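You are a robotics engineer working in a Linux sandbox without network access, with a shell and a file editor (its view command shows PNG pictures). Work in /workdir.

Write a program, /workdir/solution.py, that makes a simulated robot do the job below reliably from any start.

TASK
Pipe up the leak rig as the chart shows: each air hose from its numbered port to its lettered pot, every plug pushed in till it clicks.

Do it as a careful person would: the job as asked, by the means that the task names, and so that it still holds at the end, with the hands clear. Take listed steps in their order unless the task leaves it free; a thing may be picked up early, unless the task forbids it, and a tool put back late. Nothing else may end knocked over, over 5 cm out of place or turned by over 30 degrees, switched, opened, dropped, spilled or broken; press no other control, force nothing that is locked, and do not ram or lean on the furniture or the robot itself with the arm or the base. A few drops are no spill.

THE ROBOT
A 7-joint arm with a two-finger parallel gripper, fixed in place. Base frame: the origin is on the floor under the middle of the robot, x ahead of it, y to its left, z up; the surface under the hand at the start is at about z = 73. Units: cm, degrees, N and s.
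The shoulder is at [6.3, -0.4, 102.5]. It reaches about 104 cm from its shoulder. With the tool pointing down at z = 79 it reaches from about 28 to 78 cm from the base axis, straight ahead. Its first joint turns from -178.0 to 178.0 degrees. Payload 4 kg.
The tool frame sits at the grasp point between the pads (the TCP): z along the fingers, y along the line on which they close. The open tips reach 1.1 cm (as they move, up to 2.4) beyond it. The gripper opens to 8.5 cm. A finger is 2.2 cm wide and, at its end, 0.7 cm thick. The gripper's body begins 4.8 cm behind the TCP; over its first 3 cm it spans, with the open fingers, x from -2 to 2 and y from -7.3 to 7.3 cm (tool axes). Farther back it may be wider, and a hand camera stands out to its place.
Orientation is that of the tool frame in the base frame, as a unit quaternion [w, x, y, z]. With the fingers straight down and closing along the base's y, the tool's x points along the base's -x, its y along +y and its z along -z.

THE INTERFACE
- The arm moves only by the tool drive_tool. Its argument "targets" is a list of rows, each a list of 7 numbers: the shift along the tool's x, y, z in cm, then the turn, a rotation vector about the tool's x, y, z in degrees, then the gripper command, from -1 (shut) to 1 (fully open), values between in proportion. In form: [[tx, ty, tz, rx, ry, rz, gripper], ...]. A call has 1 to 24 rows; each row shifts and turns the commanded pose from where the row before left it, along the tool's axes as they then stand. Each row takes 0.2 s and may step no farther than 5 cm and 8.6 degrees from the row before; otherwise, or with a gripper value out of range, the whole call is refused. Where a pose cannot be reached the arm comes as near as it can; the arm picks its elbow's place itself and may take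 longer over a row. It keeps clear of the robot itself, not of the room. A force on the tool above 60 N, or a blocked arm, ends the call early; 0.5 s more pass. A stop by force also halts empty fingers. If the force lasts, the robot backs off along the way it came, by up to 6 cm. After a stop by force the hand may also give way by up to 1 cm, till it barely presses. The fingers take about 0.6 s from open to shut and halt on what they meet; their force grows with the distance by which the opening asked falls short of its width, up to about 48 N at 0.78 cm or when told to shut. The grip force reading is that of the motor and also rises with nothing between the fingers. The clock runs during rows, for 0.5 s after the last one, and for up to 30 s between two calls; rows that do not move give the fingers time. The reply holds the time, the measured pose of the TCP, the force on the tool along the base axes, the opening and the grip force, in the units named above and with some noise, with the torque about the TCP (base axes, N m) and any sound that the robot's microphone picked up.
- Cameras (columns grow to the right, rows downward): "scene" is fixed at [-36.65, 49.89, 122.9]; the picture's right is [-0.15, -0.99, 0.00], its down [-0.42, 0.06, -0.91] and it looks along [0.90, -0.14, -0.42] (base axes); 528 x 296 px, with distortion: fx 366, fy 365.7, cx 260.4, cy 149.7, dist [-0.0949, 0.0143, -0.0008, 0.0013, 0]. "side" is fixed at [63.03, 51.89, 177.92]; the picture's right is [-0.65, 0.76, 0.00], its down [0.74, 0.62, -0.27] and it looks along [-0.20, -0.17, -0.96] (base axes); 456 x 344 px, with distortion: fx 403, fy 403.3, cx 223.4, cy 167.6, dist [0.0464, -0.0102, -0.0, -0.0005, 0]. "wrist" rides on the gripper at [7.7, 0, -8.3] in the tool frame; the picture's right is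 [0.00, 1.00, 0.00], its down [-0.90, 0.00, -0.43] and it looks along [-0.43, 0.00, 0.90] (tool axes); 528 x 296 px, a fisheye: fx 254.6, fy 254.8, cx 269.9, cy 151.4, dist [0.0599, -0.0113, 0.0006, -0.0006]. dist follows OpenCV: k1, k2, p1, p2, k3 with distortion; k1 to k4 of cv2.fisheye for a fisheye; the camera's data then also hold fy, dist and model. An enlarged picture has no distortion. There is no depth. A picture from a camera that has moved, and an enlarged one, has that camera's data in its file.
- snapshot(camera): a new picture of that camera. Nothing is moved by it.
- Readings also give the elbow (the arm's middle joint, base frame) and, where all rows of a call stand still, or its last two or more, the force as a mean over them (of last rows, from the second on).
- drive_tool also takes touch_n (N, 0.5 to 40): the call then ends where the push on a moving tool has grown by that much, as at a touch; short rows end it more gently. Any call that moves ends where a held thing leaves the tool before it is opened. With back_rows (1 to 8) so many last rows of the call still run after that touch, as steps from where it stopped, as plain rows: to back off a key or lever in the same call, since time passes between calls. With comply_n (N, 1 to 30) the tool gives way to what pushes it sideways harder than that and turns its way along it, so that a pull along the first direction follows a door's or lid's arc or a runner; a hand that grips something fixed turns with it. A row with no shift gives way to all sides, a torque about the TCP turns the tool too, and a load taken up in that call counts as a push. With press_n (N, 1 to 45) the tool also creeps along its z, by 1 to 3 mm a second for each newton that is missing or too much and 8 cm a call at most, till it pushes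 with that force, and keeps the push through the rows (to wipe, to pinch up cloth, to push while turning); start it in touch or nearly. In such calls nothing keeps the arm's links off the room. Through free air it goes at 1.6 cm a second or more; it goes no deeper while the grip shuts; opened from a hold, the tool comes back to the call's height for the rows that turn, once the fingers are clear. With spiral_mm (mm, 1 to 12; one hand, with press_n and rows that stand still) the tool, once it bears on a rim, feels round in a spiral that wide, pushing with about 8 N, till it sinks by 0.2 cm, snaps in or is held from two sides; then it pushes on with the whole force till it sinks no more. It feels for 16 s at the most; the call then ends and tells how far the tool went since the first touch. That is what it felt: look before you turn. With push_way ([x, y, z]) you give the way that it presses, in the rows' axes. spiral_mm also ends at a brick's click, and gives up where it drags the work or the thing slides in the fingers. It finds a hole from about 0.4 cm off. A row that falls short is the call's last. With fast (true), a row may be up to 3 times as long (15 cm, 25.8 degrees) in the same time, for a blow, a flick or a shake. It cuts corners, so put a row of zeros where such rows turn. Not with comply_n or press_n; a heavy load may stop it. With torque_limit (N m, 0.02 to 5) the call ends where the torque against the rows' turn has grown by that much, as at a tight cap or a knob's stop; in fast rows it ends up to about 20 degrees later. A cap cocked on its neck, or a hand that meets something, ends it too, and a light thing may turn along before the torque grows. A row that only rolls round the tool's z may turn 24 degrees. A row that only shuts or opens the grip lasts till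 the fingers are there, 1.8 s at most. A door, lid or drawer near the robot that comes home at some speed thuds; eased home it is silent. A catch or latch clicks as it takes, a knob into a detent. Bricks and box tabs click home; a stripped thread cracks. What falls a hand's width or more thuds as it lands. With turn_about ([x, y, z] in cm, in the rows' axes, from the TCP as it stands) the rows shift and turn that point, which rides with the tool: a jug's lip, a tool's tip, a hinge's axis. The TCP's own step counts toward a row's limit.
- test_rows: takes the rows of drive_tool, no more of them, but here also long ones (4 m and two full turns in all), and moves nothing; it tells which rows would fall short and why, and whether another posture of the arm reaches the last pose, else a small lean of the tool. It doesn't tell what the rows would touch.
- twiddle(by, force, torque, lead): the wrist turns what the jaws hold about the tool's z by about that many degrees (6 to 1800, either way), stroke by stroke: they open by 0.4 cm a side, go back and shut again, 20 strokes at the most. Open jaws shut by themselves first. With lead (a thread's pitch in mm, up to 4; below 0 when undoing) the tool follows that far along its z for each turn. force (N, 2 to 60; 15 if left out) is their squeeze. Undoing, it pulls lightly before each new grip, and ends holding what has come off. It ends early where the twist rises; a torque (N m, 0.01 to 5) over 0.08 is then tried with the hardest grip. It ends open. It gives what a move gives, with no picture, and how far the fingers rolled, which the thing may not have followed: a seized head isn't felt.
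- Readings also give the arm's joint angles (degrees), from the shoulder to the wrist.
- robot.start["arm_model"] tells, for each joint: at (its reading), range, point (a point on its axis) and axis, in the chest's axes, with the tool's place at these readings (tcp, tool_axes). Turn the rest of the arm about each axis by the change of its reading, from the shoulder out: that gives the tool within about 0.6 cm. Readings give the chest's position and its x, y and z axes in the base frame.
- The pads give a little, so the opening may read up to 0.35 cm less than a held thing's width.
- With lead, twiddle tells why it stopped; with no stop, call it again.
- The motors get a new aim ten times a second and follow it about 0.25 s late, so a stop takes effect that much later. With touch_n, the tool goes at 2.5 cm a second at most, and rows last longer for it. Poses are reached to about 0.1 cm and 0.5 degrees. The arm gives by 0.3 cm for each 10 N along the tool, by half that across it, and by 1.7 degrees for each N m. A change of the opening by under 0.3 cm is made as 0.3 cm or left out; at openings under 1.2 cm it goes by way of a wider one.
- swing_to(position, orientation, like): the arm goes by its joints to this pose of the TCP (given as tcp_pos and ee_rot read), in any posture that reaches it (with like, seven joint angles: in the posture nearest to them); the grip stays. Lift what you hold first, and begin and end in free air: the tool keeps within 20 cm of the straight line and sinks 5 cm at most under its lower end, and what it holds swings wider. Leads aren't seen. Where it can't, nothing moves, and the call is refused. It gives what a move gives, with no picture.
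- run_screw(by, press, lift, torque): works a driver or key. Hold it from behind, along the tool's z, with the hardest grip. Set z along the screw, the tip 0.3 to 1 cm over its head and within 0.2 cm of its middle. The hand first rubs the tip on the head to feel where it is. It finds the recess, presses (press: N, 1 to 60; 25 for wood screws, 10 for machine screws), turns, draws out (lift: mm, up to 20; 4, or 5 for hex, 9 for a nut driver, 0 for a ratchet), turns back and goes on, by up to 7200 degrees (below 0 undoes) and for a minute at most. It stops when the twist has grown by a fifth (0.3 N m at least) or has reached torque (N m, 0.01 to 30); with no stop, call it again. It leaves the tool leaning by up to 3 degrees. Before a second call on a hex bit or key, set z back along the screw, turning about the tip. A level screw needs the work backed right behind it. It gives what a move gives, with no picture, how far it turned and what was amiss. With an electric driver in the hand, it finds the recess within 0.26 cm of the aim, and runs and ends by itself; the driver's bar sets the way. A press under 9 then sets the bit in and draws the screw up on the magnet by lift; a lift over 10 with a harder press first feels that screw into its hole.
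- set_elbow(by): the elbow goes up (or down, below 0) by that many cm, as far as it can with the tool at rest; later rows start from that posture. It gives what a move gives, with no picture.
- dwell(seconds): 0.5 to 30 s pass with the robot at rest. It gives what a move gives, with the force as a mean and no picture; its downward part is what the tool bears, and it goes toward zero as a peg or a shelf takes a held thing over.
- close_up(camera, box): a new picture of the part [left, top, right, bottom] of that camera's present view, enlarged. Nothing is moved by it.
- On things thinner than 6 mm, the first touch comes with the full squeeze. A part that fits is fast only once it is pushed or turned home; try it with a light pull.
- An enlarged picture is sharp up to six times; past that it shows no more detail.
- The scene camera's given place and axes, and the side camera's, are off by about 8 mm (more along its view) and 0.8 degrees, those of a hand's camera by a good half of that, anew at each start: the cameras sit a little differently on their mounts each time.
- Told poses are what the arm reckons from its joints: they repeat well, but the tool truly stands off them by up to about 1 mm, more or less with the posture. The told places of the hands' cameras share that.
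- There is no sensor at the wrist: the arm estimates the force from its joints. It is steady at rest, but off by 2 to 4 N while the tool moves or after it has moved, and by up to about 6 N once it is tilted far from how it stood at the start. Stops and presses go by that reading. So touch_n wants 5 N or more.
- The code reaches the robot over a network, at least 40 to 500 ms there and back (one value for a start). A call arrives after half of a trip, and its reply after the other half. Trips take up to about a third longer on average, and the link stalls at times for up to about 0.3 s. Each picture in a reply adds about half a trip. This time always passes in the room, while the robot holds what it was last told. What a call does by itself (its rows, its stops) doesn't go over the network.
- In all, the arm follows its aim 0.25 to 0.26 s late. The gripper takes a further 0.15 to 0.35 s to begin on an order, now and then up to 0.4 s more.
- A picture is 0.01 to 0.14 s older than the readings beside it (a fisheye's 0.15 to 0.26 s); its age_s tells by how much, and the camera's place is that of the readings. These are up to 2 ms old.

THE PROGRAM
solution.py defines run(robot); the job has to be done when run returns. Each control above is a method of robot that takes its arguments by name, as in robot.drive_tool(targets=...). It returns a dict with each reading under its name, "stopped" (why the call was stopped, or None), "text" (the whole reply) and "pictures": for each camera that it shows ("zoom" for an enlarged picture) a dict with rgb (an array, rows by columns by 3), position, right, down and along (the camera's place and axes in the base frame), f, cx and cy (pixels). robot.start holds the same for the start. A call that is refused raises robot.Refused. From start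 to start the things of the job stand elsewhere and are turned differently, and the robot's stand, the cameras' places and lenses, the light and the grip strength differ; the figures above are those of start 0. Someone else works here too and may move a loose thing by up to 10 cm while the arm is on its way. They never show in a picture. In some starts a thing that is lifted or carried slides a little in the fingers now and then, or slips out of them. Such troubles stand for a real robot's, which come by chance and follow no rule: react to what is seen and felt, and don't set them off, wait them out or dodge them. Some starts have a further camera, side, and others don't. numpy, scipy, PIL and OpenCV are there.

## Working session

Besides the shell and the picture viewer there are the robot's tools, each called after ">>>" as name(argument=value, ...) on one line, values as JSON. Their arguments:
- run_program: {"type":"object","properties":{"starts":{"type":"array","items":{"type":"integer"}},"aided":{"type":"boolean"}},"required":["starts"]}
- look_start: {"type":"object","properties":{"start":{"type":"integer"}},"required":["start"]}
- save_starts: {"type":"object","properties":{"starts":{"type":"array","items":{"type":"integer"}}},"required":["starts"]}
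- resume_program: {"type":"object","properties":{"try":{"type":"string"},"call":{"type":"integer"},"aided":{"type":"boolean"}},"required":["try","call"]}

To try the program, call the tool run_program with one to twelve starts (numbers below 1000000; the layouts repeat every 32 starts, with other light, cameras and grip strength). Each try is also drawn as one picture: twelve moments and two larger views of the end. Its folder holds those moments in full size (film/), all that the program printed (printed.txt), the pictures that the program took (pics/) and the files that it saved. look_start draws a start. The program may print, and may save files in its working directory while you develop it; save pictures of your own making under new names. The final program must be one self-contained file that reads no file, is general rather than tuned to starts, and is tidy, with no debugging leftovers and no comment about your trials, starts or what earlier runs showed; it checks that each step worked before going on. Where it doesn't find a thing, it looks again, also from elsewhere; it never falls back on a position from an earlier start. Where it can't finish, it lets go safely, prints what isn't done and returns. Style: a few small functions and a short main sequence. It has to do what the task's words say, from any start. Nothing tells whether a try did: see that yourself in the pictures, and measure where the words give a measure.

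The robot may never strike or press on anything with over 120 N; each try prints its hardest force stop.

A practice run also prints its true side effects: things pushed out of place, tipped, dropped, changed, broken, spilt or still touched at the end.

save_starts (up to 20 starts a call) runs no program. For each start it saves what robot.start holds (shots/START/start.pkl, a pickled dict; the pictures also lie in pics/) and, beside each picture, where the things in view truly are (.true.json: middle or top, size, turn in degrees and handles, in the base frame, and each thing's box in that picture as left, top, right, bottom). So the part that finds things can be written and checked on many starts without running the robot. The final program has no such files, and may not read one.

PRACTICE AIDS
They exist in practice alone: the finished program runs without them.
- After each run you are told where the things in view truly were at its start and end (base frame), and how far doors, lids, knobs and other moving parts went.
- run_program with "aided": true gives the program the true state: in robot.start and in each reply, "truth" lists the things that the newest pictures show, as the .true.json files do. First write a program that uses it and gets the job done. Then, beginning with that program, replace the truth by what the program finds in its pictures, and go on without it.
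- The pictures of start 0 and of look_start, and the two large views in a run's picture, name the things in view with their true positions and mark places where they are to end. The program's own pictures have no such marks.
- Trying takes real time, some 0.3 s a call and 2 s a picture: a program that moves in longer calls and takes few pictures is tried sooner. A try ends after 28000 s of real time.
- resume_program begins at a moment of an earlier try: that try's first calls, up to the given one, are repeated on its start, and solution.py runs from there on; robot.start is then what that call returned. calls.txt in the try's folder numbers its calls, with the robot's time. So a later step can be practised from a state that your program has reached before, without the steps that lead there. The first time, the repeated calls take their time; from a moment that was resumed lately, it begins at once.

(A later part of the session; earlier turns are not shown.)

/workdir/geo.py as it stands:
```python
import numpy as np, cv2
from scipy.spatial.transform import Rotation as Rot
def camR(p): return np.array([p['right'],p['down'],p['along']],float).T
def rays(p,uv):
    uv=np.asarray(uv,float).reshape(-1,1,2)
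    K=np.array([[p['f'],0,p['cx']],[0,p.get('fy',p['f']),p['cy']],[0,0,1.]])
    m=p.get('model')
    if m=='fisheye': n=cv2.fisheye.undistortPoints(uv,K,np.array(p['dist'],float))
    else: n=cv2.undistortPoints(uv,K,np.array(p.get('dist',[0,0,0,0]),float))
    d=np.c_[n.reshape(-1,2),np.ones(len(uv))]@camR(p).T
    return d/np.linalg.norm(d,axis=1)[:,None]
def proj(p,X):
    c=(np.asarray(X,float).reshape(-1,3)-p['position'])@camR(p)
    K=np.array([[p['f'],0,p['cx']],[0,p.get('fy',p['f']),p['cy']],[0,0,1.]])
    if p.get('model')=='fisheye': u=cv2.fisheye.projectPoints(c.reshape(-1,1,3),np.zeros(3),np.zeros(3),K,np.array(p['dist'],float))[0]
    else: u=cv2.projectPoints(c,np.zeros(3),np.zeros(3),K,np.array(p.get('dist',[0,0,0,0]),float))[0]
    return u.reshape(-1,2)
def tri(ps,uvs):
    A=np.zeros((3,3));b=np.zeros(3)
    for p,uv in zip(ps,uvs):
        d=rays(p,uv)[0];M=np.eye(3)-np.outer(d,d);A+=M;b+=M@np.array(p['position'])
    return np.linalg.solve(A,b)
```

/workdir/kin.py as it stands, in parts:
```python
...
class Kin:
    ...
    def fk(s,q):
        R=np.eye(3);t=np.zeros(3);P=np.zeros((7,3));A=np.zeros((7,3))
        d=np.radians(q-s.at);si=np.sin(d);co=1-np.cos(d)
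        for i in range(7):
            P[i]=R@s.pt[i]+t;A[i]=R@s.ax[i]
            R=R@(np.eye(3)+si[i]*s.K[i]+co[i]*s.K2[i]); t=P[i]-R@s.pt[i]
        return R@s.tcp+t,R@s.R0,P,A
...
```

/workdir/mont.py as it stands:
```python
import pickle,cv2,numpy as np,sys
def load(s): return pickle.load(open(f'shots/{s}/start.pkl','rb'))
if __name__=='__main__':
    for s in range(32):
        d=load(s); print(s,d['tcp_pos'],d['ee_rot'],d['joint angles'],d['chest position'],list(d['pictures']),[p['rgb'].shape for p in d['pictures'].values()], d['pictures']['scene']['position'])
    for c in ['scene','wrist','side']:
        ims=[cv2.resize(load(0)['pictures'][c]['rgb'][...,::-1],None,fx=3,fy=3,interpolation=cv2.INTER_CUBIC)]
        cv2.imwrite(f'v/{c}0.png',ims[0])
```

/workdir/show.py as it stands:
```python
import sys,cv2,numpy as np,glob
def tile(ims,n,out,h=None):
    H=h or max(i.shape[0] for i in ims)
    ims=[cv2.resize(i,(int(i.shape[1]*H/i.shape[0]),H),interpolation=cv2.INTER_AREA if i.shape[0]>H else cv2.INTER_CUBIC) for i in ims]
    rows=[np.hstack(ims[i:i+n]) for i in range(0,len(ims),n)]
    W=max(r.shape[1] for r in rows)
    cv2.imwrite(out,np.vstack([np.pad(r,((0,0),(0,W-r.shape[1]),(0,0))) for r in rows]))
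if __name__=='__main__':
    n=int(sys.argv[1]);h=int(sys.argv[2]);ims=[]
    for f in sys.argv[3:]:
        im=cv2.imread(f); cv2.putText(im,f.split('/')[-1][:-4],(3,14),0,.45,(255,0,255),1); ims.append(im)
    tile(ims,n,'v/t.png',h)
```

View /workdir/start0/pics/000_side.png

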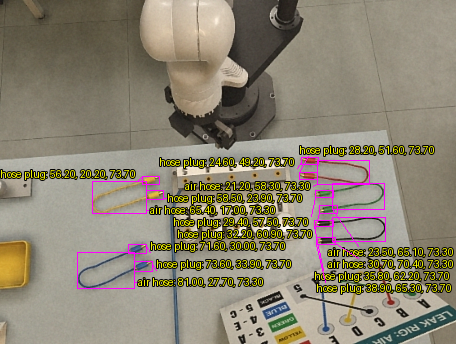

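```bash
cd /workdir && python3 - <<'E'
from mont import *
from show import tile
ims=[cv2.resize(load(s)['pictures']['scene']['rgb'][...,::-1],None,fx=1,fy=1) for s in range(0,12)]
tile(ims,3,'v/t.png')
for s in range(32):
    d=load(s); print(s,d['tcp_pos'],np.round(d['ee_rot'],2),d['joint angles'],d['chest position'],list(d['pictures']))
E
```

```text
0 [44.85, 30.7, 107.16] [0. 0. 1. 0.] [33.2, 25.9, -8.6, 68.5, 3.8, 85.8, 138.9] [0.0, -0.0, 102.49] ['scene', 'wrist', 'side']
1 [13.73, 43.88, 100.19] [ 0. -0.  1.  0.] [80.2, 20.8, 0.6, 89.0, -0.2, 70.2, 100.5] [-0.01, 0.02, 102.5] ['scene', 'wrist', 'side']
2 [26.77, 37.4, 101.91] [0. 0. 1. 0.] [59.6, 17.8, -1.6, 90.1, 0.5, 72.0, 118.7] [0.01, -0.01, 102.47] ['scene', 'wrist', 'side']
3 [51.59, 17.03, 109.17] [0. 0. 1. 0.] [-1.2, 28.8, -39.1, 66.1, 17.7, 90.7, 146.0] [-0.01, -0.01, 102.48] ['scene', 'wrist', 'side']
4 [45.82, 3.63, 105.15] [0. 0. 1. 0.] [-38.1, 23.8, -63.1, 89.2, 21.4, 80.2, 153.4] [0.02, 0.0, 102.46] ['scene', 'wrist', 'side']
5 [35.45, 29.49, 106.9] [0. 0. 1. 0.] [42.6, 14.8, -3.0, 84.9, 0.8, 80.2, 134.4] [0.01, -0.01, 102.48] ['scene', 'wrist', 'side']
6 [44.83, 30.74, 106.51] [0. 0. 1. 0.] [34.3, 25.9, -6.7, 69.6, 3.0, 84.6, 139.5] [-0.0, -0.01, 102.48] ['scene', 'wrist', 'side']
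7 [9.2, 36.51, 108.17] [ 0. -0.  1.  0.] [84.1, 7.6, -0.7, 91.6, 0.1, 80.7, 95.3] [-0.02, 0.01, 102.48] ['scene', 'wrist', 'side']
8 [38.68, 24.82, 101.4] [0. 0. 1. 0.] [22.9, 17.0, -18.6, 93.4, 5.7, 70.5, 137.3] [-0.0, 0.01, 102.5] ['scene', 'wrist', 'side']
9 [21.9, 40.89, 105.34] [0. 0. 1. 0.] [67.7, 18.1, -1.2, 83.3, 0.4, 78.7, 111.0] [0.01, 0.0, 102.48] ['scene', 'wrist', 'side']
10 [37.71, 28.98, 102.87] [0. 0. 1. 0.] [36.1, 18.0, -8.3, 88.3, 2.6, 73.9, 135.3] [-0.01, 0.0, 102.49] ['scene', 'wrist', 'side']
11 [32.41, 32.48, 106.39] [0. 0. 1. 0.] [48.6, 15.2, -2.7, 85.4, 0.7, 79.5, 128.5] [0.0, 0.01, 102.48] ['scene', 'wrist', 'side']
12 [45.29, 7.78, 107.55] [-0.  0.  1.  0.] [-33.1, 23.9, -65.8, 85.4, 21.8, 84.7, 147.1] [-0.0, 0.02, 102.47] ['scene', 'wrist', 'side']
13 [14.21, 43.72, 100.47] [0. 0. 1. 0.] [78.0, 20.7, -1.7, 88.7, 0.6, 70.6, 100.2] [-0.01, -0.0, 102.49] ['scene', 'wrist', 'side']
14 [30.23, 30.6, 100.03] [0. 0. 1. 0.] [46.5, 14.1, -6.3, 99.1, 1.7, 66.9, 126.8] [0.01, 0.02, 102.48] ['scene', 'wrist', 'side']
15 [-1.42, 45.16, 105.66] [0. 0. 1. 0.] [93.7, 20.9, -8.3, 78.8, 3.1, 80.4, 78.1] [-0.0, 0.02, 102.46] ['scene', 'wrist', 'side']
16 [0.84, 37.62, 106.34] [0. 0. 1. 0.] [97.3, 9.9, -0.4, 92.3, 0.1, 77.8, 82.3] [-0.0, -0.01, 102.47] ['scene', 'wrist', 'side']
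17 [7.38, 43.49, 101.1] [ 0. -0.  1.  0.] [86.7, 19.1, -1.8, 89.8, 0.6, 71.1, 91.5] [-0.01, -0.01, 102.47] ['scene', 'wrist', 'side']
18 [-5.82, 45.62, 101.87] [0. 0. 1. 0.] [94.0, 24.6, -16.0, 81.2, 6.8, 75.1, 69.6] [0.01, 0.0, 102.47] ['scene', 'wrist', 'side']
19 [10.93, 44.66, 101.53] [ 0. -0.  1.  0.] [83.9, 20.6, 0.5, 86.7, -0.1, 72.5, 96.6] [0.01, 0.01, 102.48] ['scene', 'wrist', 'side']
20 [45.41, 7.08, 103.43] [0. 0. 1. 0.] [-33.6, 25.4, -64.3, 91.5, 23.2, 78.0, 146.5] [-0.02, 0.01, 102.48] ['scene', 'wrist', 'side']
21 [54.16, 5.17, 100.74] [ 0. -0.  1.  0.] [-24.3, 35.3, -53.8, 79.2, 28.3, 79.5, 150.6] [0.02, 0.0, 102.47] ['scene', 'wrist', 'side']
22 [32.27, 29.31, 99.98] [0. 0. 1. 0.] [42.5, 14.6, -6.9, 98.5, 1.9, 67.0, 130.1] [-0.0, 0.0, 102.48] ['scene', 'wrist', 'side']
23 [45.41, 7.06, 109.23] [0. 0. 1. 0.] [-33.3, 22.8, -64.6, 82.8, 20.5, 87.2, 149.6] [-0.01, 0.02, 102.48] ['scene', 'wrist', 'side']
24 [35.28, 29.48, 103.34] [ 0.  0.  1. -0.] [42.5, 15.8, -3.3, 90.3, 0.9, 74.0, 134.1] [0.0, 0.0, 102.47] ['scene', 'wrist', 'side']
25 [5.98, 47.65, 100.24] [ 0. -0.  1.  0.] [89.8, 24.9, -0.1, 82.6, 0.0, 72.5, 90.2] [-0.01, -0.01, 102.48] ['scene', 'wrist', 'side']
26 [44.44, 4.46, 108.0] [0. 0. 1. 0.] [-43.5, 26.7, -77.1, 87.0, 26.0, 86.9, 146.4] [-0.01, -0.01, 102.49] ['scene', 'wrist', 'side']
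27 [9.24, 45.01, 102.16] [ 0. -0.  1. -0.] [83.3, 20.9, -3.5, 85.1, 1.3, 74.0, 93.2] [0.02, -0.0, 102.47] ['scene', 'wrist', 'side']
28 [47.75, 25.96, 101.79] [ 0. -0.  1.  0.] [22.0, 27.3, -15.8, 77.2, 7.4, 76.4, 142.3] [-0.01, -0.0, 102.47] ['scene', 'wrist', 'side']
29 [15.85, 43.17, 101.72] [0. 0. 1. 0.] [74.4, 19.9, -3.5, 87.5, 1.3, 72.6, 101.9] [0.03, -0.01, 102.5] ['scene', 'wrist', 'side']
30 [22.03, 40.33, 105.0] [-0.  0.  1.  0.] [65.7, 17.6, -3.3, 84.6, 0.9, 77.8, 110.9] [-0.02, 0.0, 102.47] ['scene', 'wrist', 'side']
31 [54.38, 5.94, 101.39] [0. 0. 1. 0.] [-23.7, 36.0, -55.5, 77.7, 29.4, 81.1, 149.1] [0.01, -0.01, 102.48] ['scene', 'wrist', 'side']
```

View /workdir/v/t.png

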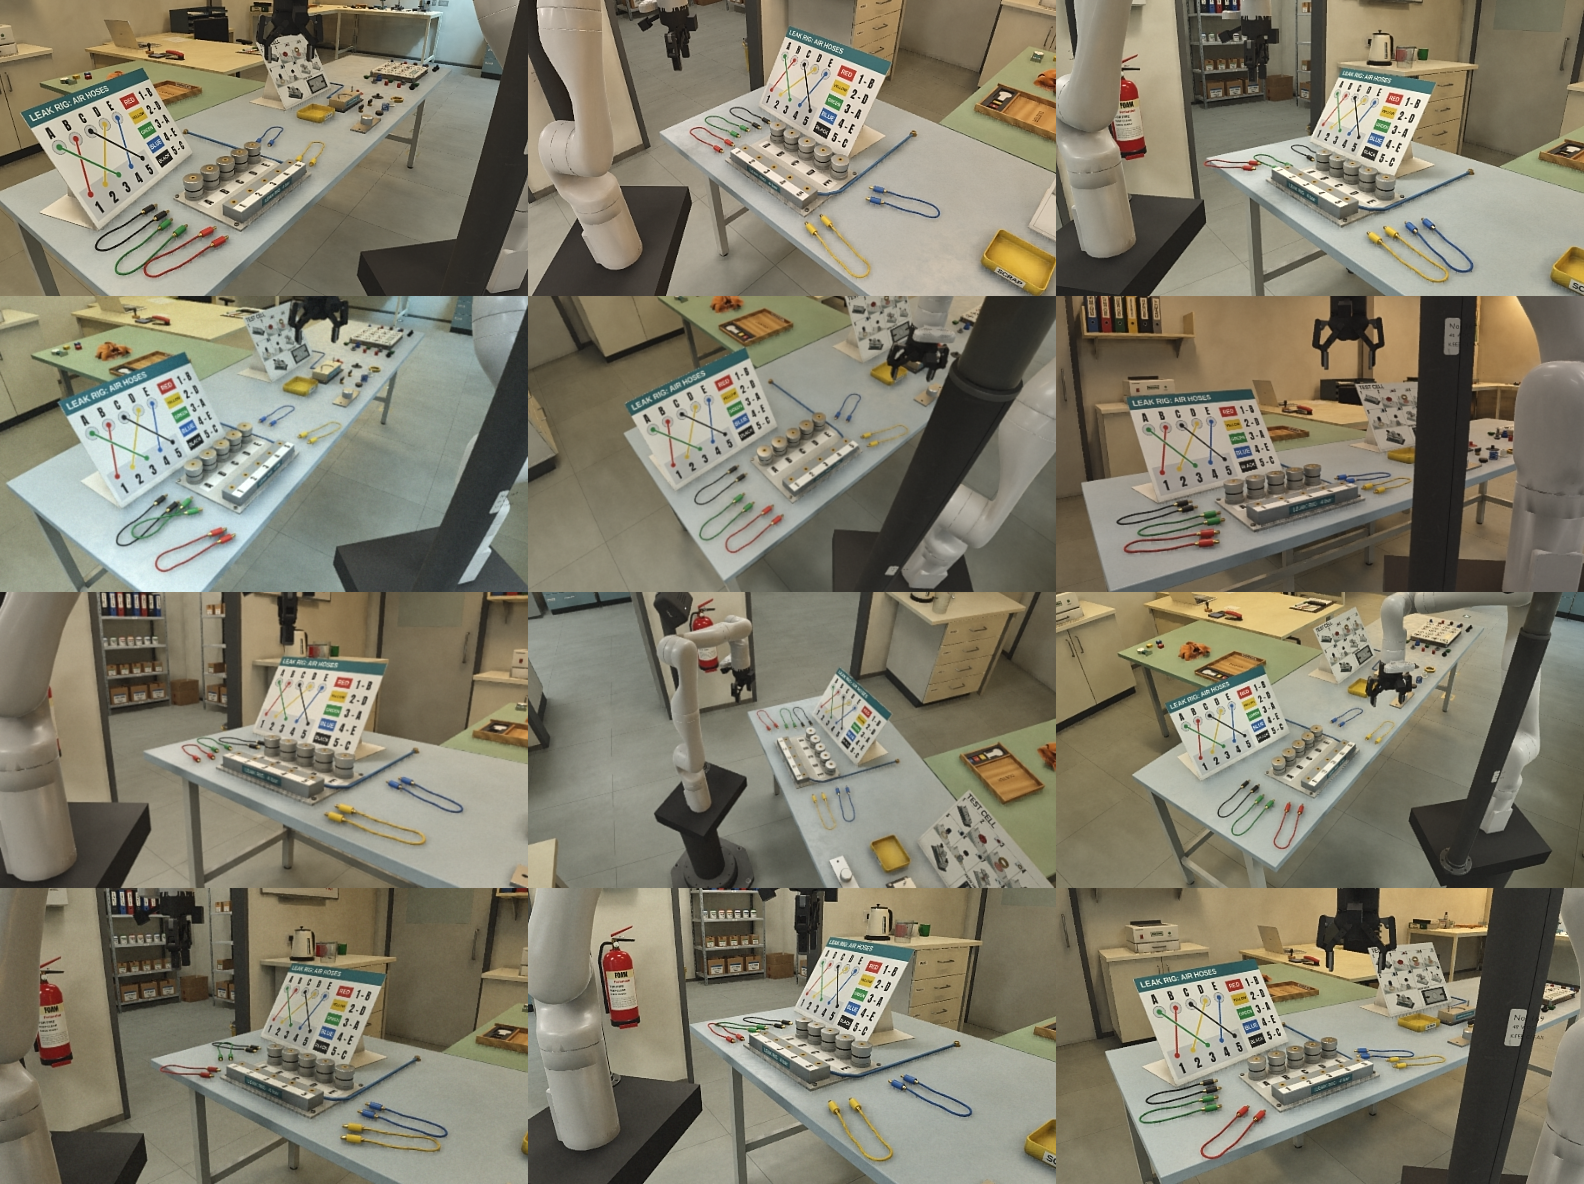

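```bash
cd /workdir && python3 - <<'E'
import pickle,cv2
from show import tile
L=pickle.load(open('runs/013_start0/log.pkl','rb'))
ims=[r['pictures']['zoom']['rgb'][...,::-1].copy() for t,r in L]
print(len(ims),[round(r['pictures']['zoom']['f']) for t,r in L])
tile(ims[:12],4,'v/t.png',400)
E
ls runs/005_start0 runs/012_start0 runs/012_start0/*; cat e5.py | head -80
```

```text
10 [440, 440, 440, 397, 397, 397, 1315, 1315, 1315, 1315]
runs/012_start0/calls.txt
runs/012_start0/film.png
runs/012_start0/log.pkl
runs/012_start0/printed.txt
runs/012_start0/solution.py

runs/005_start0:
calls.txt
film
film.png
log.pkl
pics
printed.txt
solution.py

runs/012_start0:
calls.txt
film
film.png
log.pkl
pics
printed.txt
solution.py

runs/012_start0/film:
00_24s.png
01_29s.png
02_29s.png
03_35s.png
04_35s.png
05_41s.png
06_41s.png
07_46s.png
08_46s.png
09_55s.png
10_55s.png
11_59s.png

runs/012_start0/pics:
019_scene.json
019_scene.png
023_zoom.json
023_zoom.png
024_side.json
024_side.png
030_zoom.json
030_zoom.png
032_side.json
032_side.png
038_zoom.json
038_zoom.png
039_side.json
039_side.png
def run(robot):
    a=Arm(robot); a.g=-1
    v=unit([1,1,0])
    R2=tool_for(-UP,-v,35)
    p2=np.array([32.884,44.134,79.909])
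    a.go(p2+UP*1.6,R2)
    cmd=p2+UP*1.6; Rc=R2.copy()
    def st(d,g=-1,rv=np.zeros(3)):
        nonlocal cmd,Rc
        cmd=cmd+d
        r=robot.drive_tool(targets=[[*map(float,Rc.T@d),*map(float,rv),g]]+[[0,0,0,0,0,0,g]]*2)
        Rc=Rc@Rot.from_rotvec(np.radians(rv)).as_matrix()
        P,R=pose_of(r)
        print((cmd-p2).round(2),(P-p2).round(2),np.degrees(Rot.from_matrix(R2.T@R).as_rotvec()).round(1),r.get('mean force'),r['ft_torque'],r['stopped'],r['grip_width'],[(k,r[k]) for k in r if k not in robot.start and k not in ('pictures','mean force')],[(t['centre'],t['tilt']) for t in r['truth'] if t['name']=='hose plug'][:1])
        return r
    F0=np.array(st(-UP*0.5)['mean force'])
    r=st(-UP*0.3)
    def lat(r): 
        F=np.array(r['mean force'])-F0; return np.array([F[0],F[1],0])*0.04
    def rot(r): return np.degrees(Rot.from_matrix(pose_of(r)[1].T@R2).as_rotvec())
    for i in range(22):
        r=st(-UP*0.2+lat(r),rv=rot(r))
        if r['stopped'] or r['mean force'][2]-F0[2]>45: break
    a.keep(robot.close_up(camera='wrist',box=[230,100,310,230]))
```

View /workdir/v/t.png

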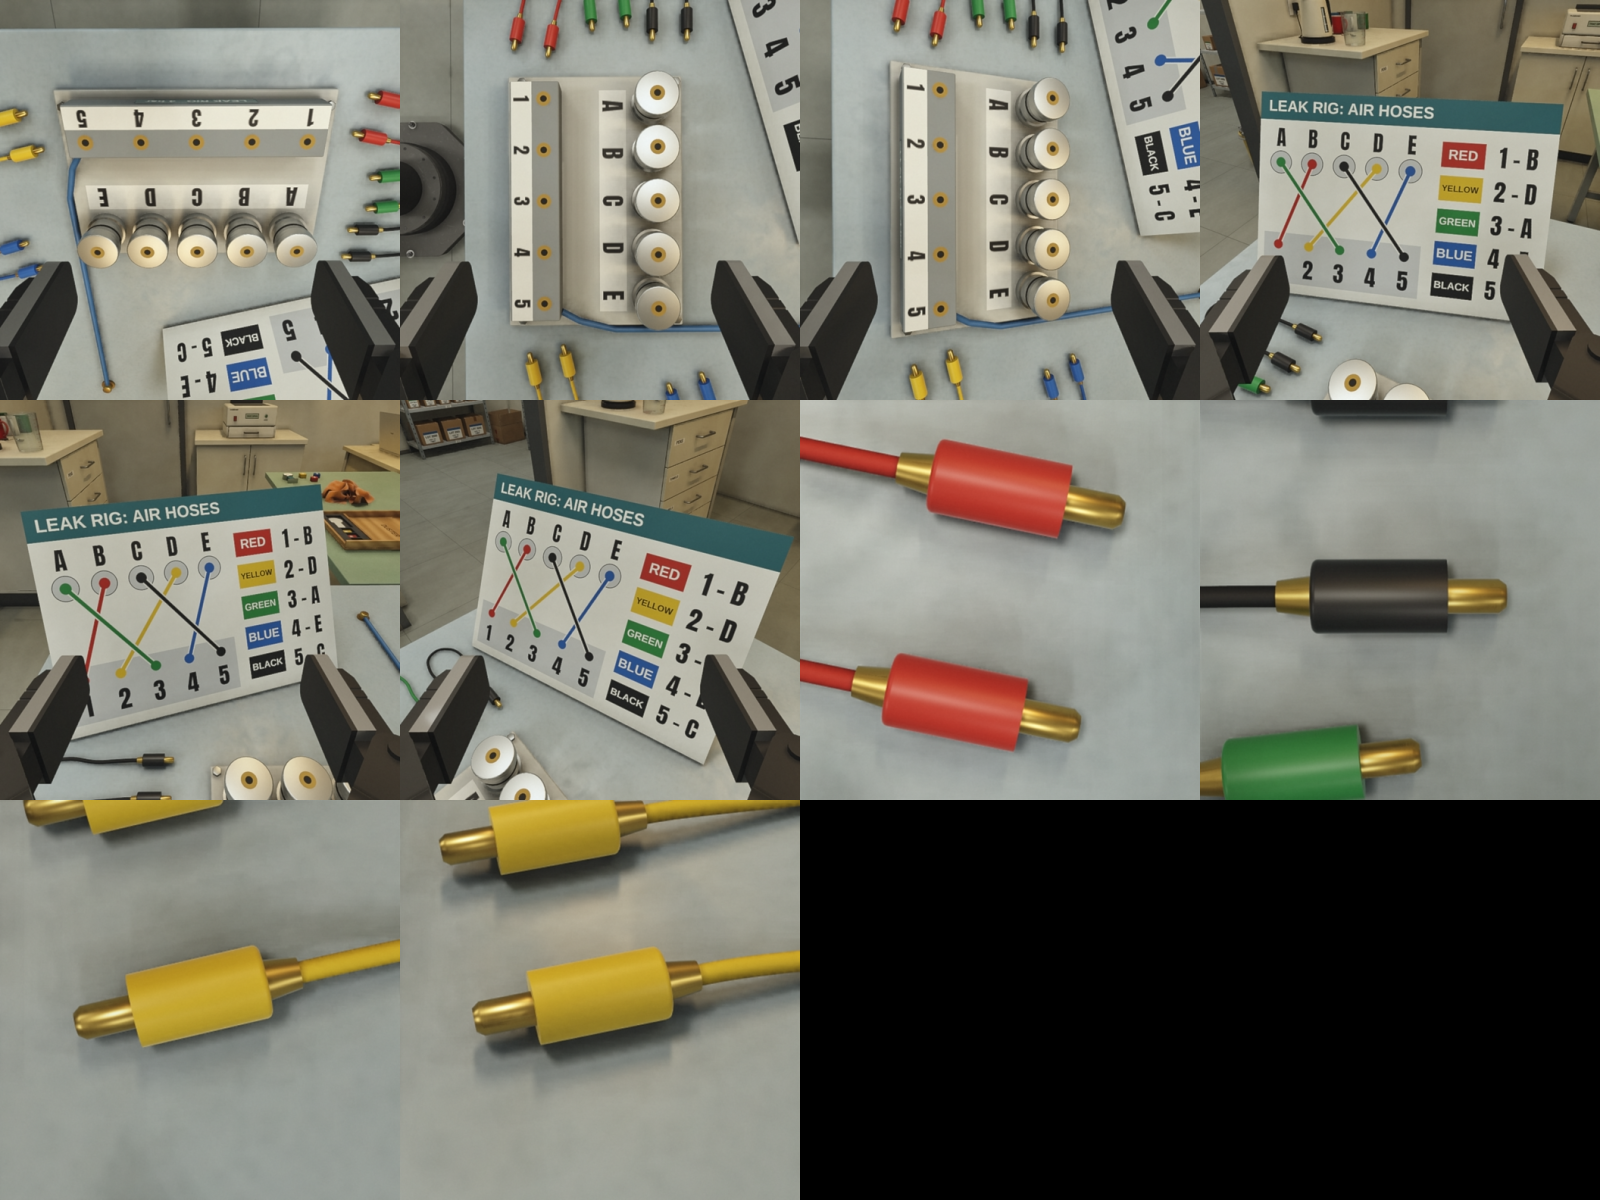

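View /workdir/runs/012_start0/film.png

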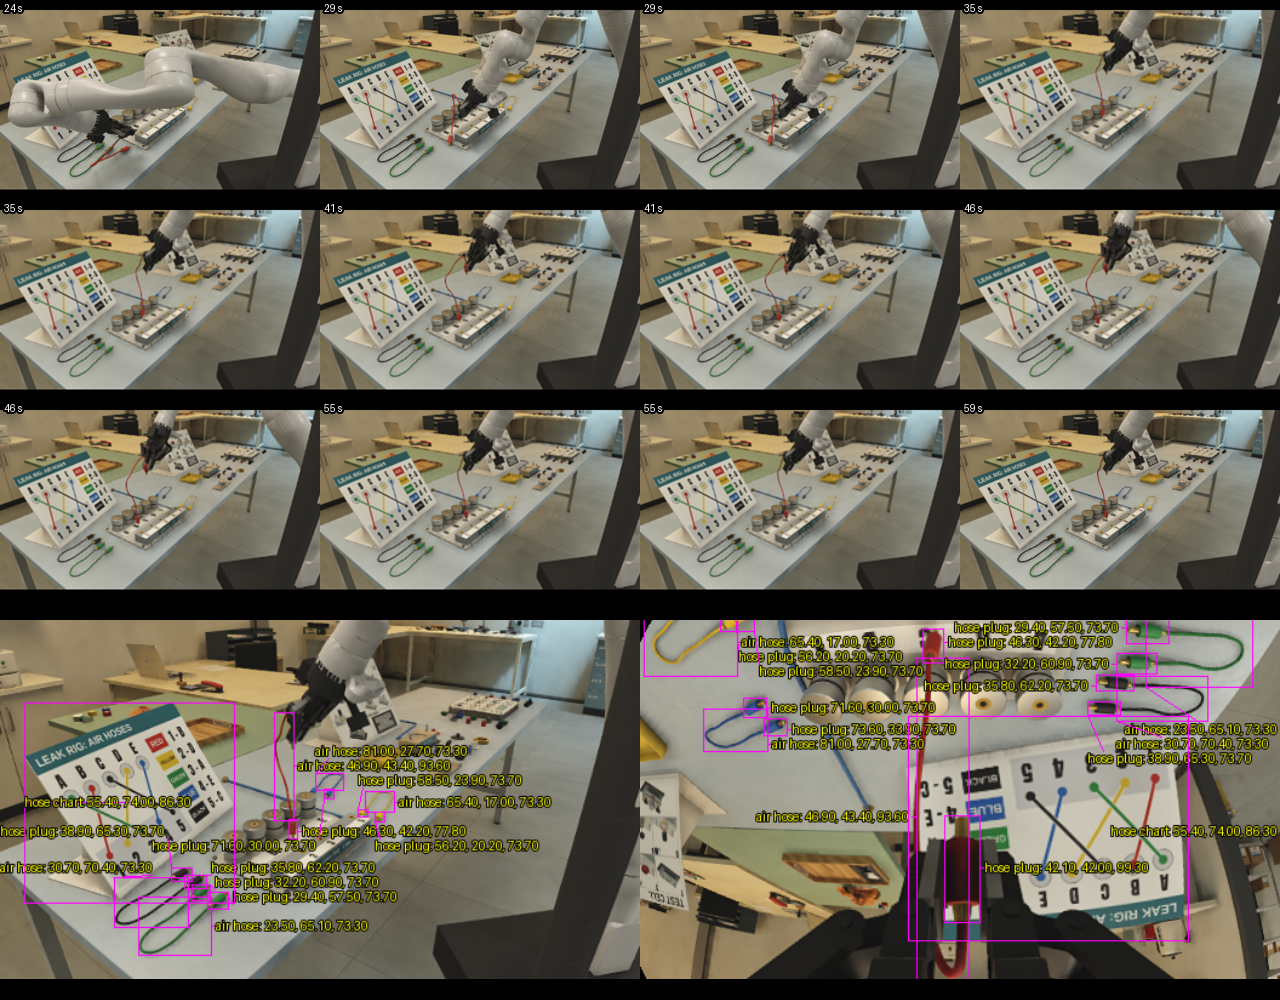

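```bash
cd /workdir && python3 - <<'E'
import pickle,cv2
from show import tile
for run in ['005','012']:
    L=pickle.load(open(f'runs/{run}_start0/log.pkl','rb'))
    ims=[p['rgb'][...,::-1].copy() for t,r in L for p in r['pictures'].values()]
    print(len(ims))
    tile(ims[:12],4,f'v/t{run}.png',300)
a=cv2.imread('v/t005.png');b=cv2.imread('v/t012.png')
import numpy as np
W=max(a.shape[1],b.shape[1])
cv2.imwrite('v/t.png',np.vstack([np.pad(r,((0,0),(0,W-r.shape[1]),(0,0))) for r in (a,b)]))
E
cat runs/005_start0/solution.py | tail -45
```

```text
14
6
    def keep(s,r,tag=''):
        s.log.append((tag,r)); pickle.dump(s.log,open('log.pkl','wb')); return r
    def swing(s,p,R,like):
        q=Rot.from_matrix(R).as_quat()
        s.r=s.robot.swing_to(position=[float(x) for x in p],orientation=[float(x) for x in (q[3],q[0],q[1],q[2])],like=[float(x) for x in like])
        s.p,s.R=pose_of(s.r)
        print('swing',p,'err',s.p-p,round(np.degrees(Rot.from_matrix(s.R.T@R).magnitude()),2),'F',s.r['force'],'w',s.r['grip_width'],s.r['stopped'],s.r['joint angles'],np.round(like),s.r['time'])
        return s.r
UP=np.array([0,0,1.])
def gr(w): return w/8.5*2-1
def tool_for(n,side,a):
    # n nose direction, side: direction in which the hand leans (camera side)
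    side=unit(side-n*np.dot(side,n)); a=np.radians(a)
    return frame(n*np.cos(a)-side*np.sin(a),side)
def shot(a,robot,X,half=28):
    p=robot.start['pictures']['scene']; u=proj(p,X)[0]; h=half*p['f']/np.linalg.norm(X-p['position'])
    a.keep(robot.close_up(camera='scene',box=[max(0,u[0]-h),max(0,u[1]-h*.56),min(527,u[0]+h),min(295,u[1]+h*.56)]))
def run(robot):
    a=Arm(robot)
    u=unit([1,-1,0]); v=unit([1,1,0])
    port=lambda i: np.array([42.41,36.69,77.3])+np.array([np.cos(-.787),np.sin(-.787),0])*6*(i-3)
    c=np.array([24.6,49.2,73.75]); n=unit([1.2,-1.8,0])
    A=35
    R=tool_for(n,UP,A)
    G=np.array([-0.7,0,1.6])
    hold=c-n*0.6
    p=hold-R@G
    a.go(a.p,g=gr(3.5)); r=a.swing(p+UP*12,R,[93,74,7,36,33,105,-139]); print(r['text'])
    a.go(p+UP*6,R); a.keep(robot.close_up(camera='wrist',box=[170,60,370,260])); shot(a,robot,c,15)
    a.go(p+UP*1.5,R); a.go(p,touch_n=10); shot(a,robot,c,8)
    r=a.go(p,g=-1); print(r['text']); a.keep(robot.close_up(camera='wrist',box=[170,60,370,260])); shot(a,robot,c,8)
    a.go(p+UP*10); shot(a,robot,c+UP*5)
    R2=tool_for(-UP,-v,A)
    tgt=port(1)+UP*(1.7)
    p2=tgt-R2@G
    a.go(p2+UP*6,R2); shot(a,robot,c+UP*5); a.keep(robot.snapshot(camera='side'))
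    a.go(p2+UP*1.8); a.keep(robot.close_up(camera='wrist',box=[170,60,370,260])); shot(a,robot,port(1),8)
    way=[float(x) for x in R2.T@-UP]
    r=a.go(p2+UP*0.5,touch_n=8); print(r['text'])
    r=robot.drive_tool(targets=[[0,0,0,0,0,0,-1]]*8,press_n=30,spiral_mm=4,push_way=way); print(r['text']); a.r=r; a.p,a.R=pose_of(r)
    print('rel',a.p-p2)
    a.keep(robot.close_up(camera='wrist',box=[170,60,370,260])); shot(a,robot,port(1),8)
    a.go(a.p,g=gr(3.5)); a.go(a.p-R2[:,2]*6); a.go(a.p+UP*15)
    shot(a,robot,c+UP*5); r=a.keep(robot.snapshot(camera='side'))
    print([t for t in r['truth'] if t['name']=='hose plug'][:2])
```

View /workdir/v/t.png

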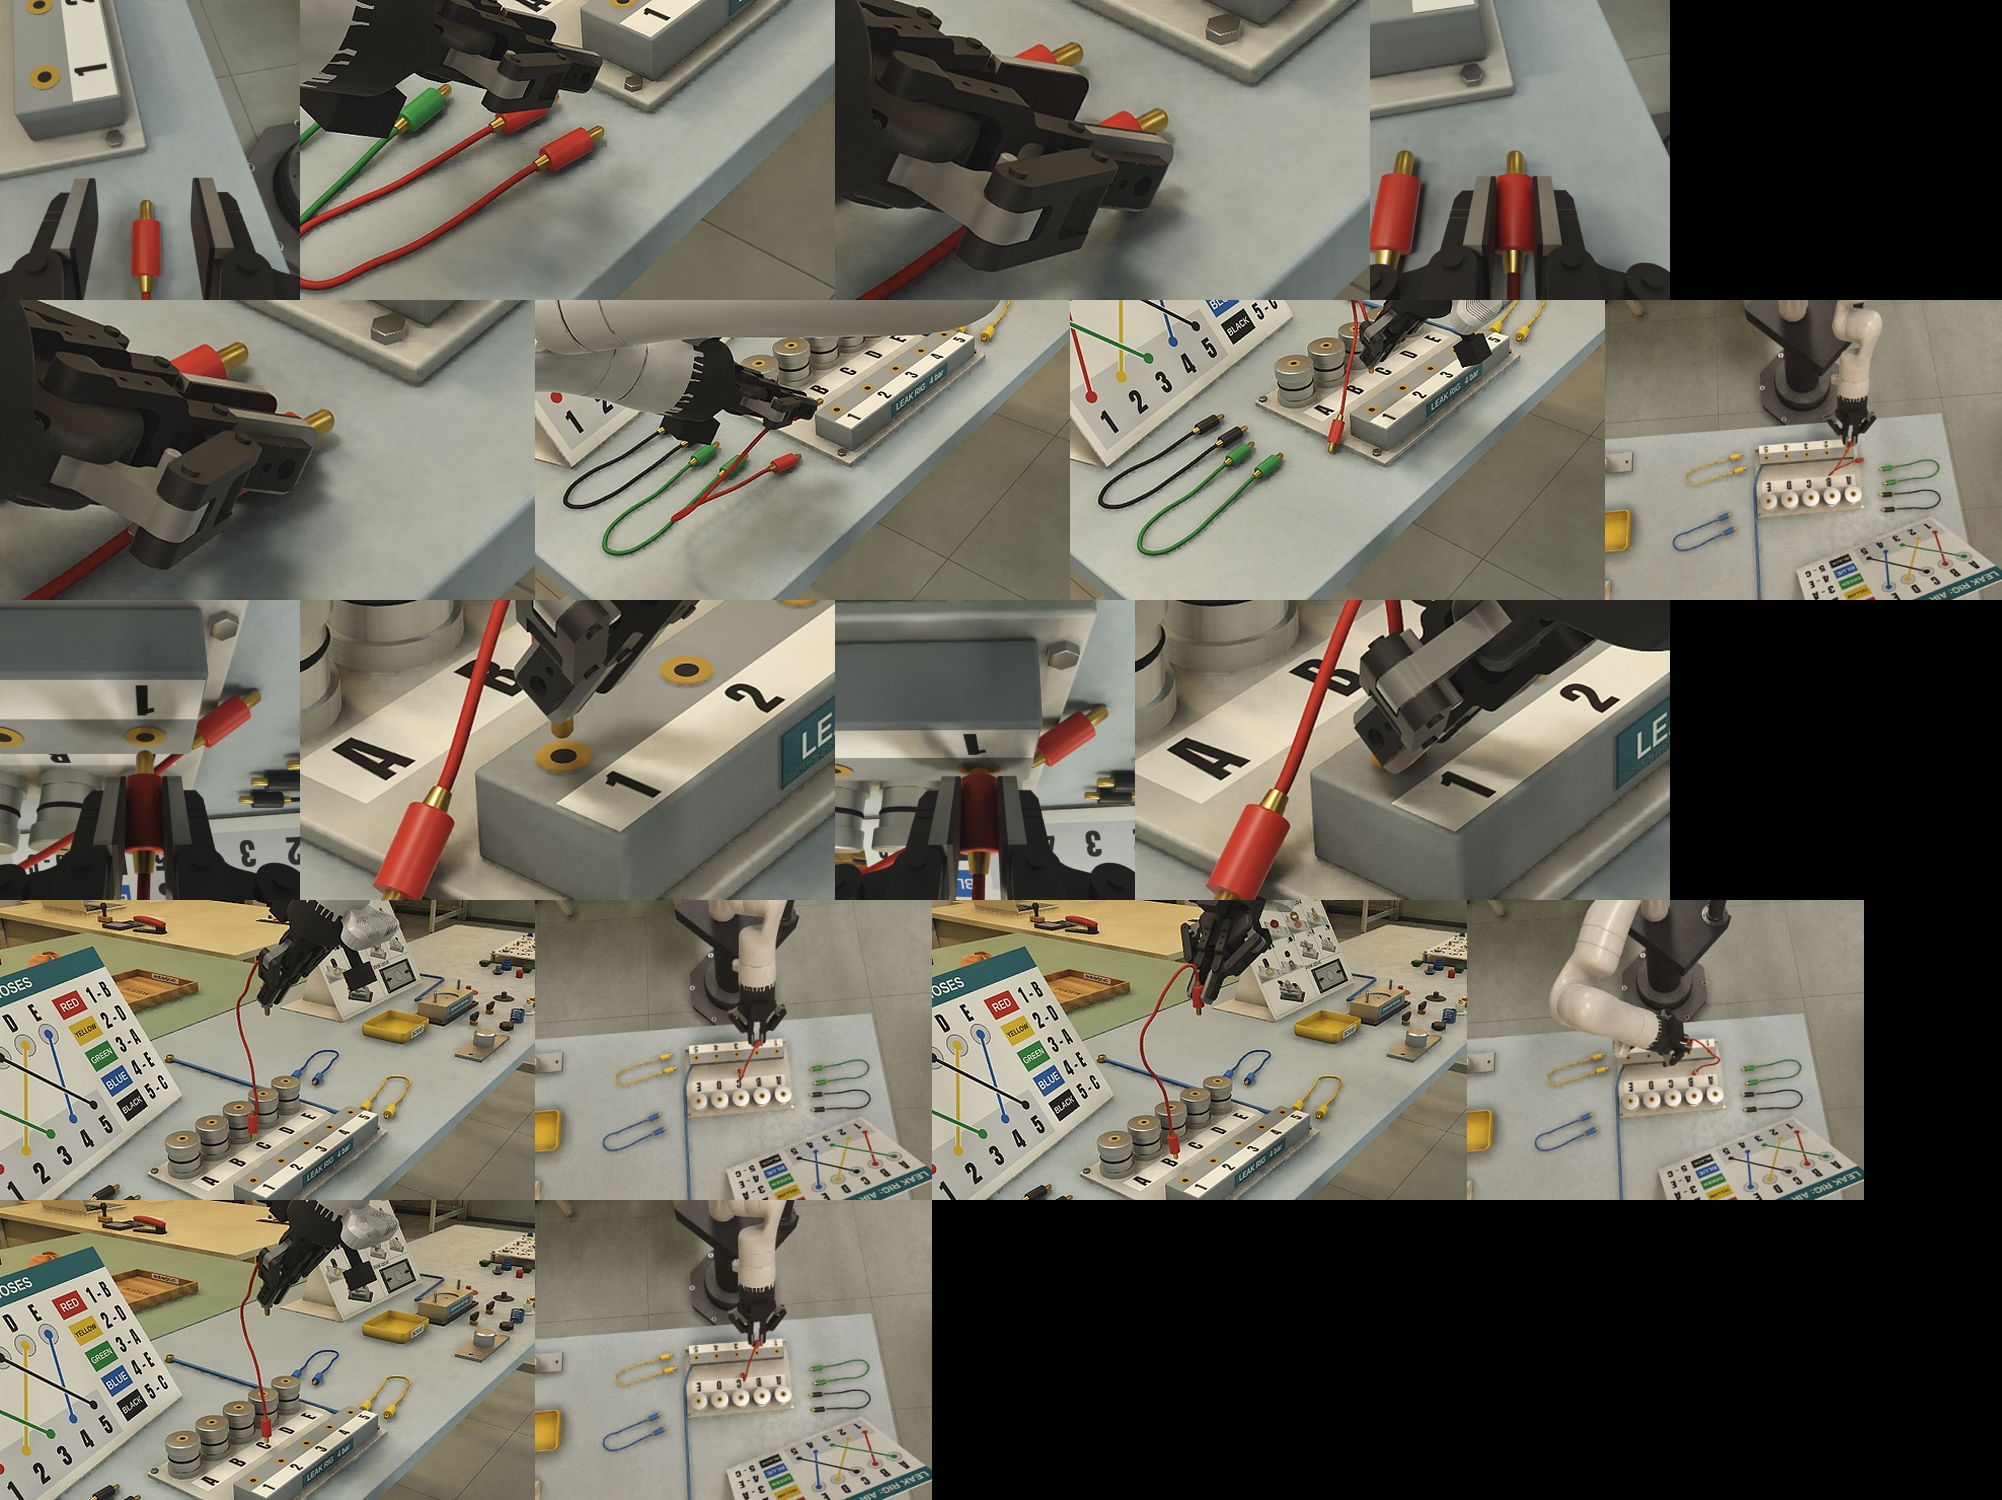

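```bash
cd /workdir && python3 - <<'E'
from mont import *
from kin import *
np.set_printoptions(precision=3,suppress=True,linewidth=160)
for s in (0,4,16):
    d=load(s); K=Kin(d)
    t,R,P,A=K.fk(np.zeros(7)); print(t,'\n',R,'\n',np.c_[P,A], K.lo,K.hi)
print(d['arm_model']); print({k:v for k,v in d.items() if k not in('pictures','arm_model','text')}); print({k:v for k,v in d['pictures']['wrist'].items() if k!='rgb'})
L=pickle.load(open('runs/013_start0/log.pkl','rb')); print({k:v for k,v in L[0][1]['pictures']['zoom'].items() if k!='rgb'}); print(L[0][1]['arm']['tcp_pos'],L[0][1]['arm']['ee_rot'],L[0][1]['text'])
E
cat runs/013_start0/printed.txt | head -40; cat runs/013_start0/calls.txt | head
```

```text
[  5.997   0.143 206.954] 
 [[-1.  0. -0.]
 [-0. -1.  0.]
 [-0.  0.  1.]] 
 [[  6.      0.001  89.65    0.      0.      1.   ]
 [  5.997  -0.534 102.49   -0.      1.      0.   ]
 [  5.998  -1.176 123.532   0.      0.     -1.   ]
 [  5.999  -0.536 144.572  -0.      1.     -0.   ]
 [  6.002   0.099 165.411   0.     -0.     -1.   ]
 [  5.996   0.113 176.004  -0.      1.     -0.   ]
 [  5.996   0.143 192.754   0.     -0.     -1.   ]] [-175. -126. -175.    2. -175. -117. -175.] [175. 126. 175. 145. 175. 117. 175.]
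[  6.015   0.145 206.922] 
 [[-1.  0.  0.]
 [-0. -1. -0.]
 [ 0. -0.  1.]] 
 [[  6.02    0.001  89.62    0.      0.      1.   ]
 [  6.02   -0.533 102.46   -0.      1.      0.   ]
 [  6.022  -1.17  123.497  -0.     -0.     -1.   ]
 [  6.02   -0.532 144.533  -0.      1.      0.   ]
 [  6.013   0.104 165.378  -0.      0.     -1.   ]
 [  6.021   0.124 175.972  -0.      1.      0.   ]
 [  6.022   0.138 192.712  -0.      0.     -1.   ]] [-175. -126. -175.    2. -175. -117. -175.] [175. 126. 175. 145. 175. 117. 175.]
[  6.003   0.118 206.93 ] 
 [[-1. -0.  0.]
 [ 0. -1.  0.]
 [ 0.  0.  1.]] 
 [[  6.     -0.009  89.63    0.      0.      1.   ]
 [  6.002  -0.543 102.47   -0.      1.      0.   ]
 [  6.004  -1.186 123.503  -0.     -0.     -1.   ]
 [  6.001  -0.548 144.545  -0.      1.      0.   ]
 [  6.001   0.09  165.384  -0.      0.     -1.   ]
 [  6.004   0.113 175.98    0.      1.      0.   ]
 [  6.002   0.121 192.72   -0.     -0.     -1.   ]] [-175. -126. -175.    2. -175. -117. -175.] [175. 126. 175. 145. 175. 117. 175.]
{'at': [97.27, 9.9, -0.42, 92.29, 0.07, 77.78, 82.29], 'range': [[-175.0, 175.0], [-126.0, 126.0], [-175.0, 175.0], [2.0, 145.0], [-175.0, 175.0], [-117.0, 117.0], [-175.0, 175.0]], 'point': [[6.0, 0.0, -12.84], [6.53, 0.07, 0.0], [6.71, 3.74, 20.72], [5.62, 7.24, 41.45], [2.26, 27.34, 37.05], [0.85, 37.6, 34.81], [0.84, 37.61, 18.07]], 'axis': [[0.0, 0.0, 1.0], [-0.992, -0.1265, 0.0], [0.0218, -0.1706, -0.9851], [-0.991, -0.1336, 0.0013], [0.1309, -0.9686, 0.2112], [-0.991, -0.1339, 0.0], [0.0001, -0.0005, 1.0]], 'slides': [False, False, False, False, False, False, False], 'tcp': [0.84, 37.62, 3.86], 'tool_axes': [[-1.0, 0.0002, 0.0001], [0.0002, 1.0, 0.0005], [-0.0001, 0.0005, -1.0]]}
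{'stopped': None, 'time': 0.0, 'tcp_pos': [0.84, 37.62, 106.34], 'ee_rot': [0.0, 0.0, 1.0, 0.0], 'force': [0.0, 0.0, 0.0], 'ft_torque': [0.0, 0.0, 0.0], 'grip_width': 8.53, 'finger_force': 0.0, 'joint angles': [97.3, 9.9, -0.4, 92.3, 0.1, 77.8, 82.3], 'elbow': [5.61, 7.21, 143.91], 'chest position': [-0.0, -0.01, 102.47], 'chest axes': [[1.0, 0.0002, 0.0], [-0.0002, 1.0, 0.0], [0.0, 0.0, 1.0]]}
{'position': array([ -6.74,  37.66, 114.52]), 'right': array([0.001, 1.   , 0.   ]), 'down': array([ 0.903, -0.001,  0.429]), 'along': array([ 0.429, -0.   , -0.903]), 'f': 254.6, 'cx': 269.9, 'cy': 151.4, 'fy': 254.8, 'dist': array([ 0.06 , -0.011,  0.001, -0.001]), 'model': 'fisheye', 'age_s': 0.179}
{'position': array([ 34.76,  29.21, 112.09]), 'right': array([-0.706,  0.708, -0.001]), 'down': array([0.633, 0.631, 0.448]), 'along': array([ 0.318,  0.316, -0.894]), 'f': 440.2, 'cx': 263.5, 'cy': 264.8, 'age_s': 0.247}
[40.38, 34.82, 103.83] [0.009, -0.382, 0.924, 0.004] 1.73 times; it has an f, cx and cy of its own
swing [ 40.336  34.836 103.833] err [ 0.044 -0.016 -0.003] 0.1 F [0.7, 1.3, -1.3] w 8.52 None [19.5, 30.9, -44.7, 75.3, 21.7, 81.2, 162.1] [ 20.  31. -44.  75.  22.  81. 162.] 2.5
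t 2.086009979248047 0.8023114204406738 2.5
no ik
no ik
swing [ 49.188  38.912 105.194] err [-0.058 -0.032  0.006] 0.34 F [0.9, -2.0, -1.7] w 8.52 None [18.6, 46.0, -29.2, 46.2, -5.2, 93.9, 94.5] [ 19.  46. -28.  46.  -6.  94.  95.] 7.2
t 5.081977128982544 0.800670862197876 7.2
swing [ 42.046  31.771 103.249] err [ 0.044  0.019 -0.019] 0.13 F [-2.0, -2.2, -0.8] w 8.52 None [-8.3, 22.6, -41.2, 96.9, -19.6, 54.2, 121.0] [ -8.  23. -41.  97. -20.  54. 121.] 10.7
t 7.434319257736206 0.7140545845031738 10.7
no ik
no ik
swing [ 44.893  45.982 102.888] err [-0.023 -0.032  0.022] 0.09 F [-0.2, -0.6, -3.2] w 8.52 None [-11.9, 58.2, -68.7, 126.7, 13.6, -39.8, 46.4] [-12.  59. -70. 127.  12. -39.  49.] 16.8
t 11.254838228225708 1.111842393875122 16.8
swing [ 34.28   52.88  102.985] err [ 0.     0.01  -0.015] 0.23 F [-0.1, 0.6, -2.1] w 8.52 None [37.8, 49.6, -59.2, 128.6, -36.4, -90.4, 43.7] [ 37.  52. -62. 129. -36. -93.  46.] 20.6
t 13.869328498840332 0.7810037136077881 20.6
swing [ 55.4    46.043 105.975] err [ 0.04  -0.003 -0.005] 0.31 F [0.3, -1.6, -2.1] w 8.52 None [-17.3, 77.1, -91.3, 86.5, 28.9, 26.7, 50.7] [-17.  77. -92.  87.  31.  27.  49.] 27.8
t 18.05665111541748 0.8799142837524414 27.8
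swing [24.012 48.012 82.944] err [ 0.008 -0.002  0.016] 0.28 F [0.0, 1.9, -2.0] w 8.52 None [75.3, 33.3, -2.9, 115.3, -121.0, -17.5, 93.0] [  75.   33.   -4.  115. -121.  -18.   93.] 36.8
t 22.803351879119873 0.7819254398345947 36.8
it found no way there; nothing moved [ 143.641   83.6     71.394  140.777 -158.5     41.736   76.988]
swing [33.412 59.812 82.944] err [-0.002 -0.012 -0.014] 0.24 F [-2.2, 0.1, -0.9] w 8.52 None [60.4, 47.3, -17.2, 85.8, -133.7, -32.5, 119.0] [  60.   47.  -18.   86. -133.  -33.  118.] 39.7
t 24.75261664390564 0.6627702713012695 39.7
it found no way there; nothing moved [ 122.544   76.294   66.24   118.569 -158.217   33.016   89.235]
swing [53.812 17.812 82.944] err [ 0.018 -0.002 -0.004] 0.24 F [-2.1, 1.2, -0.7] w 8.52 None [-20.1, 43.9, -48.4, 114.4, -115.9, -20.0, 153.7] [ -21.   45.  -50.  114. -114.  -21.  152.] 44.9
t 27.890195608139038 0.7916035652160645 44.9
swing [50.808 14.808 79.896] err [ 0.012 -0.018 -0.016] 0.2 F [-0.3, 0.8, -2.8] w 8.52 None [-31.5, 60.1, -31.9, 138.5, 31.9, -46.5, 37.5] [-32.  60. -33. 139.  31. -46.  38.] 53.6
t 32.86283850669861 0.8107092380523682 53.6
1 2.5 s swing_to
2 2.7 s close_up
3 7.2 s swing_to
4 7.4 s close_up
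5 10.7 s swing_to
6 10.9 s close_up
7 16.8 s swing_to
8 17.1 s close_up
9 20.6 s swing_to
10 20.9 s close_up
```

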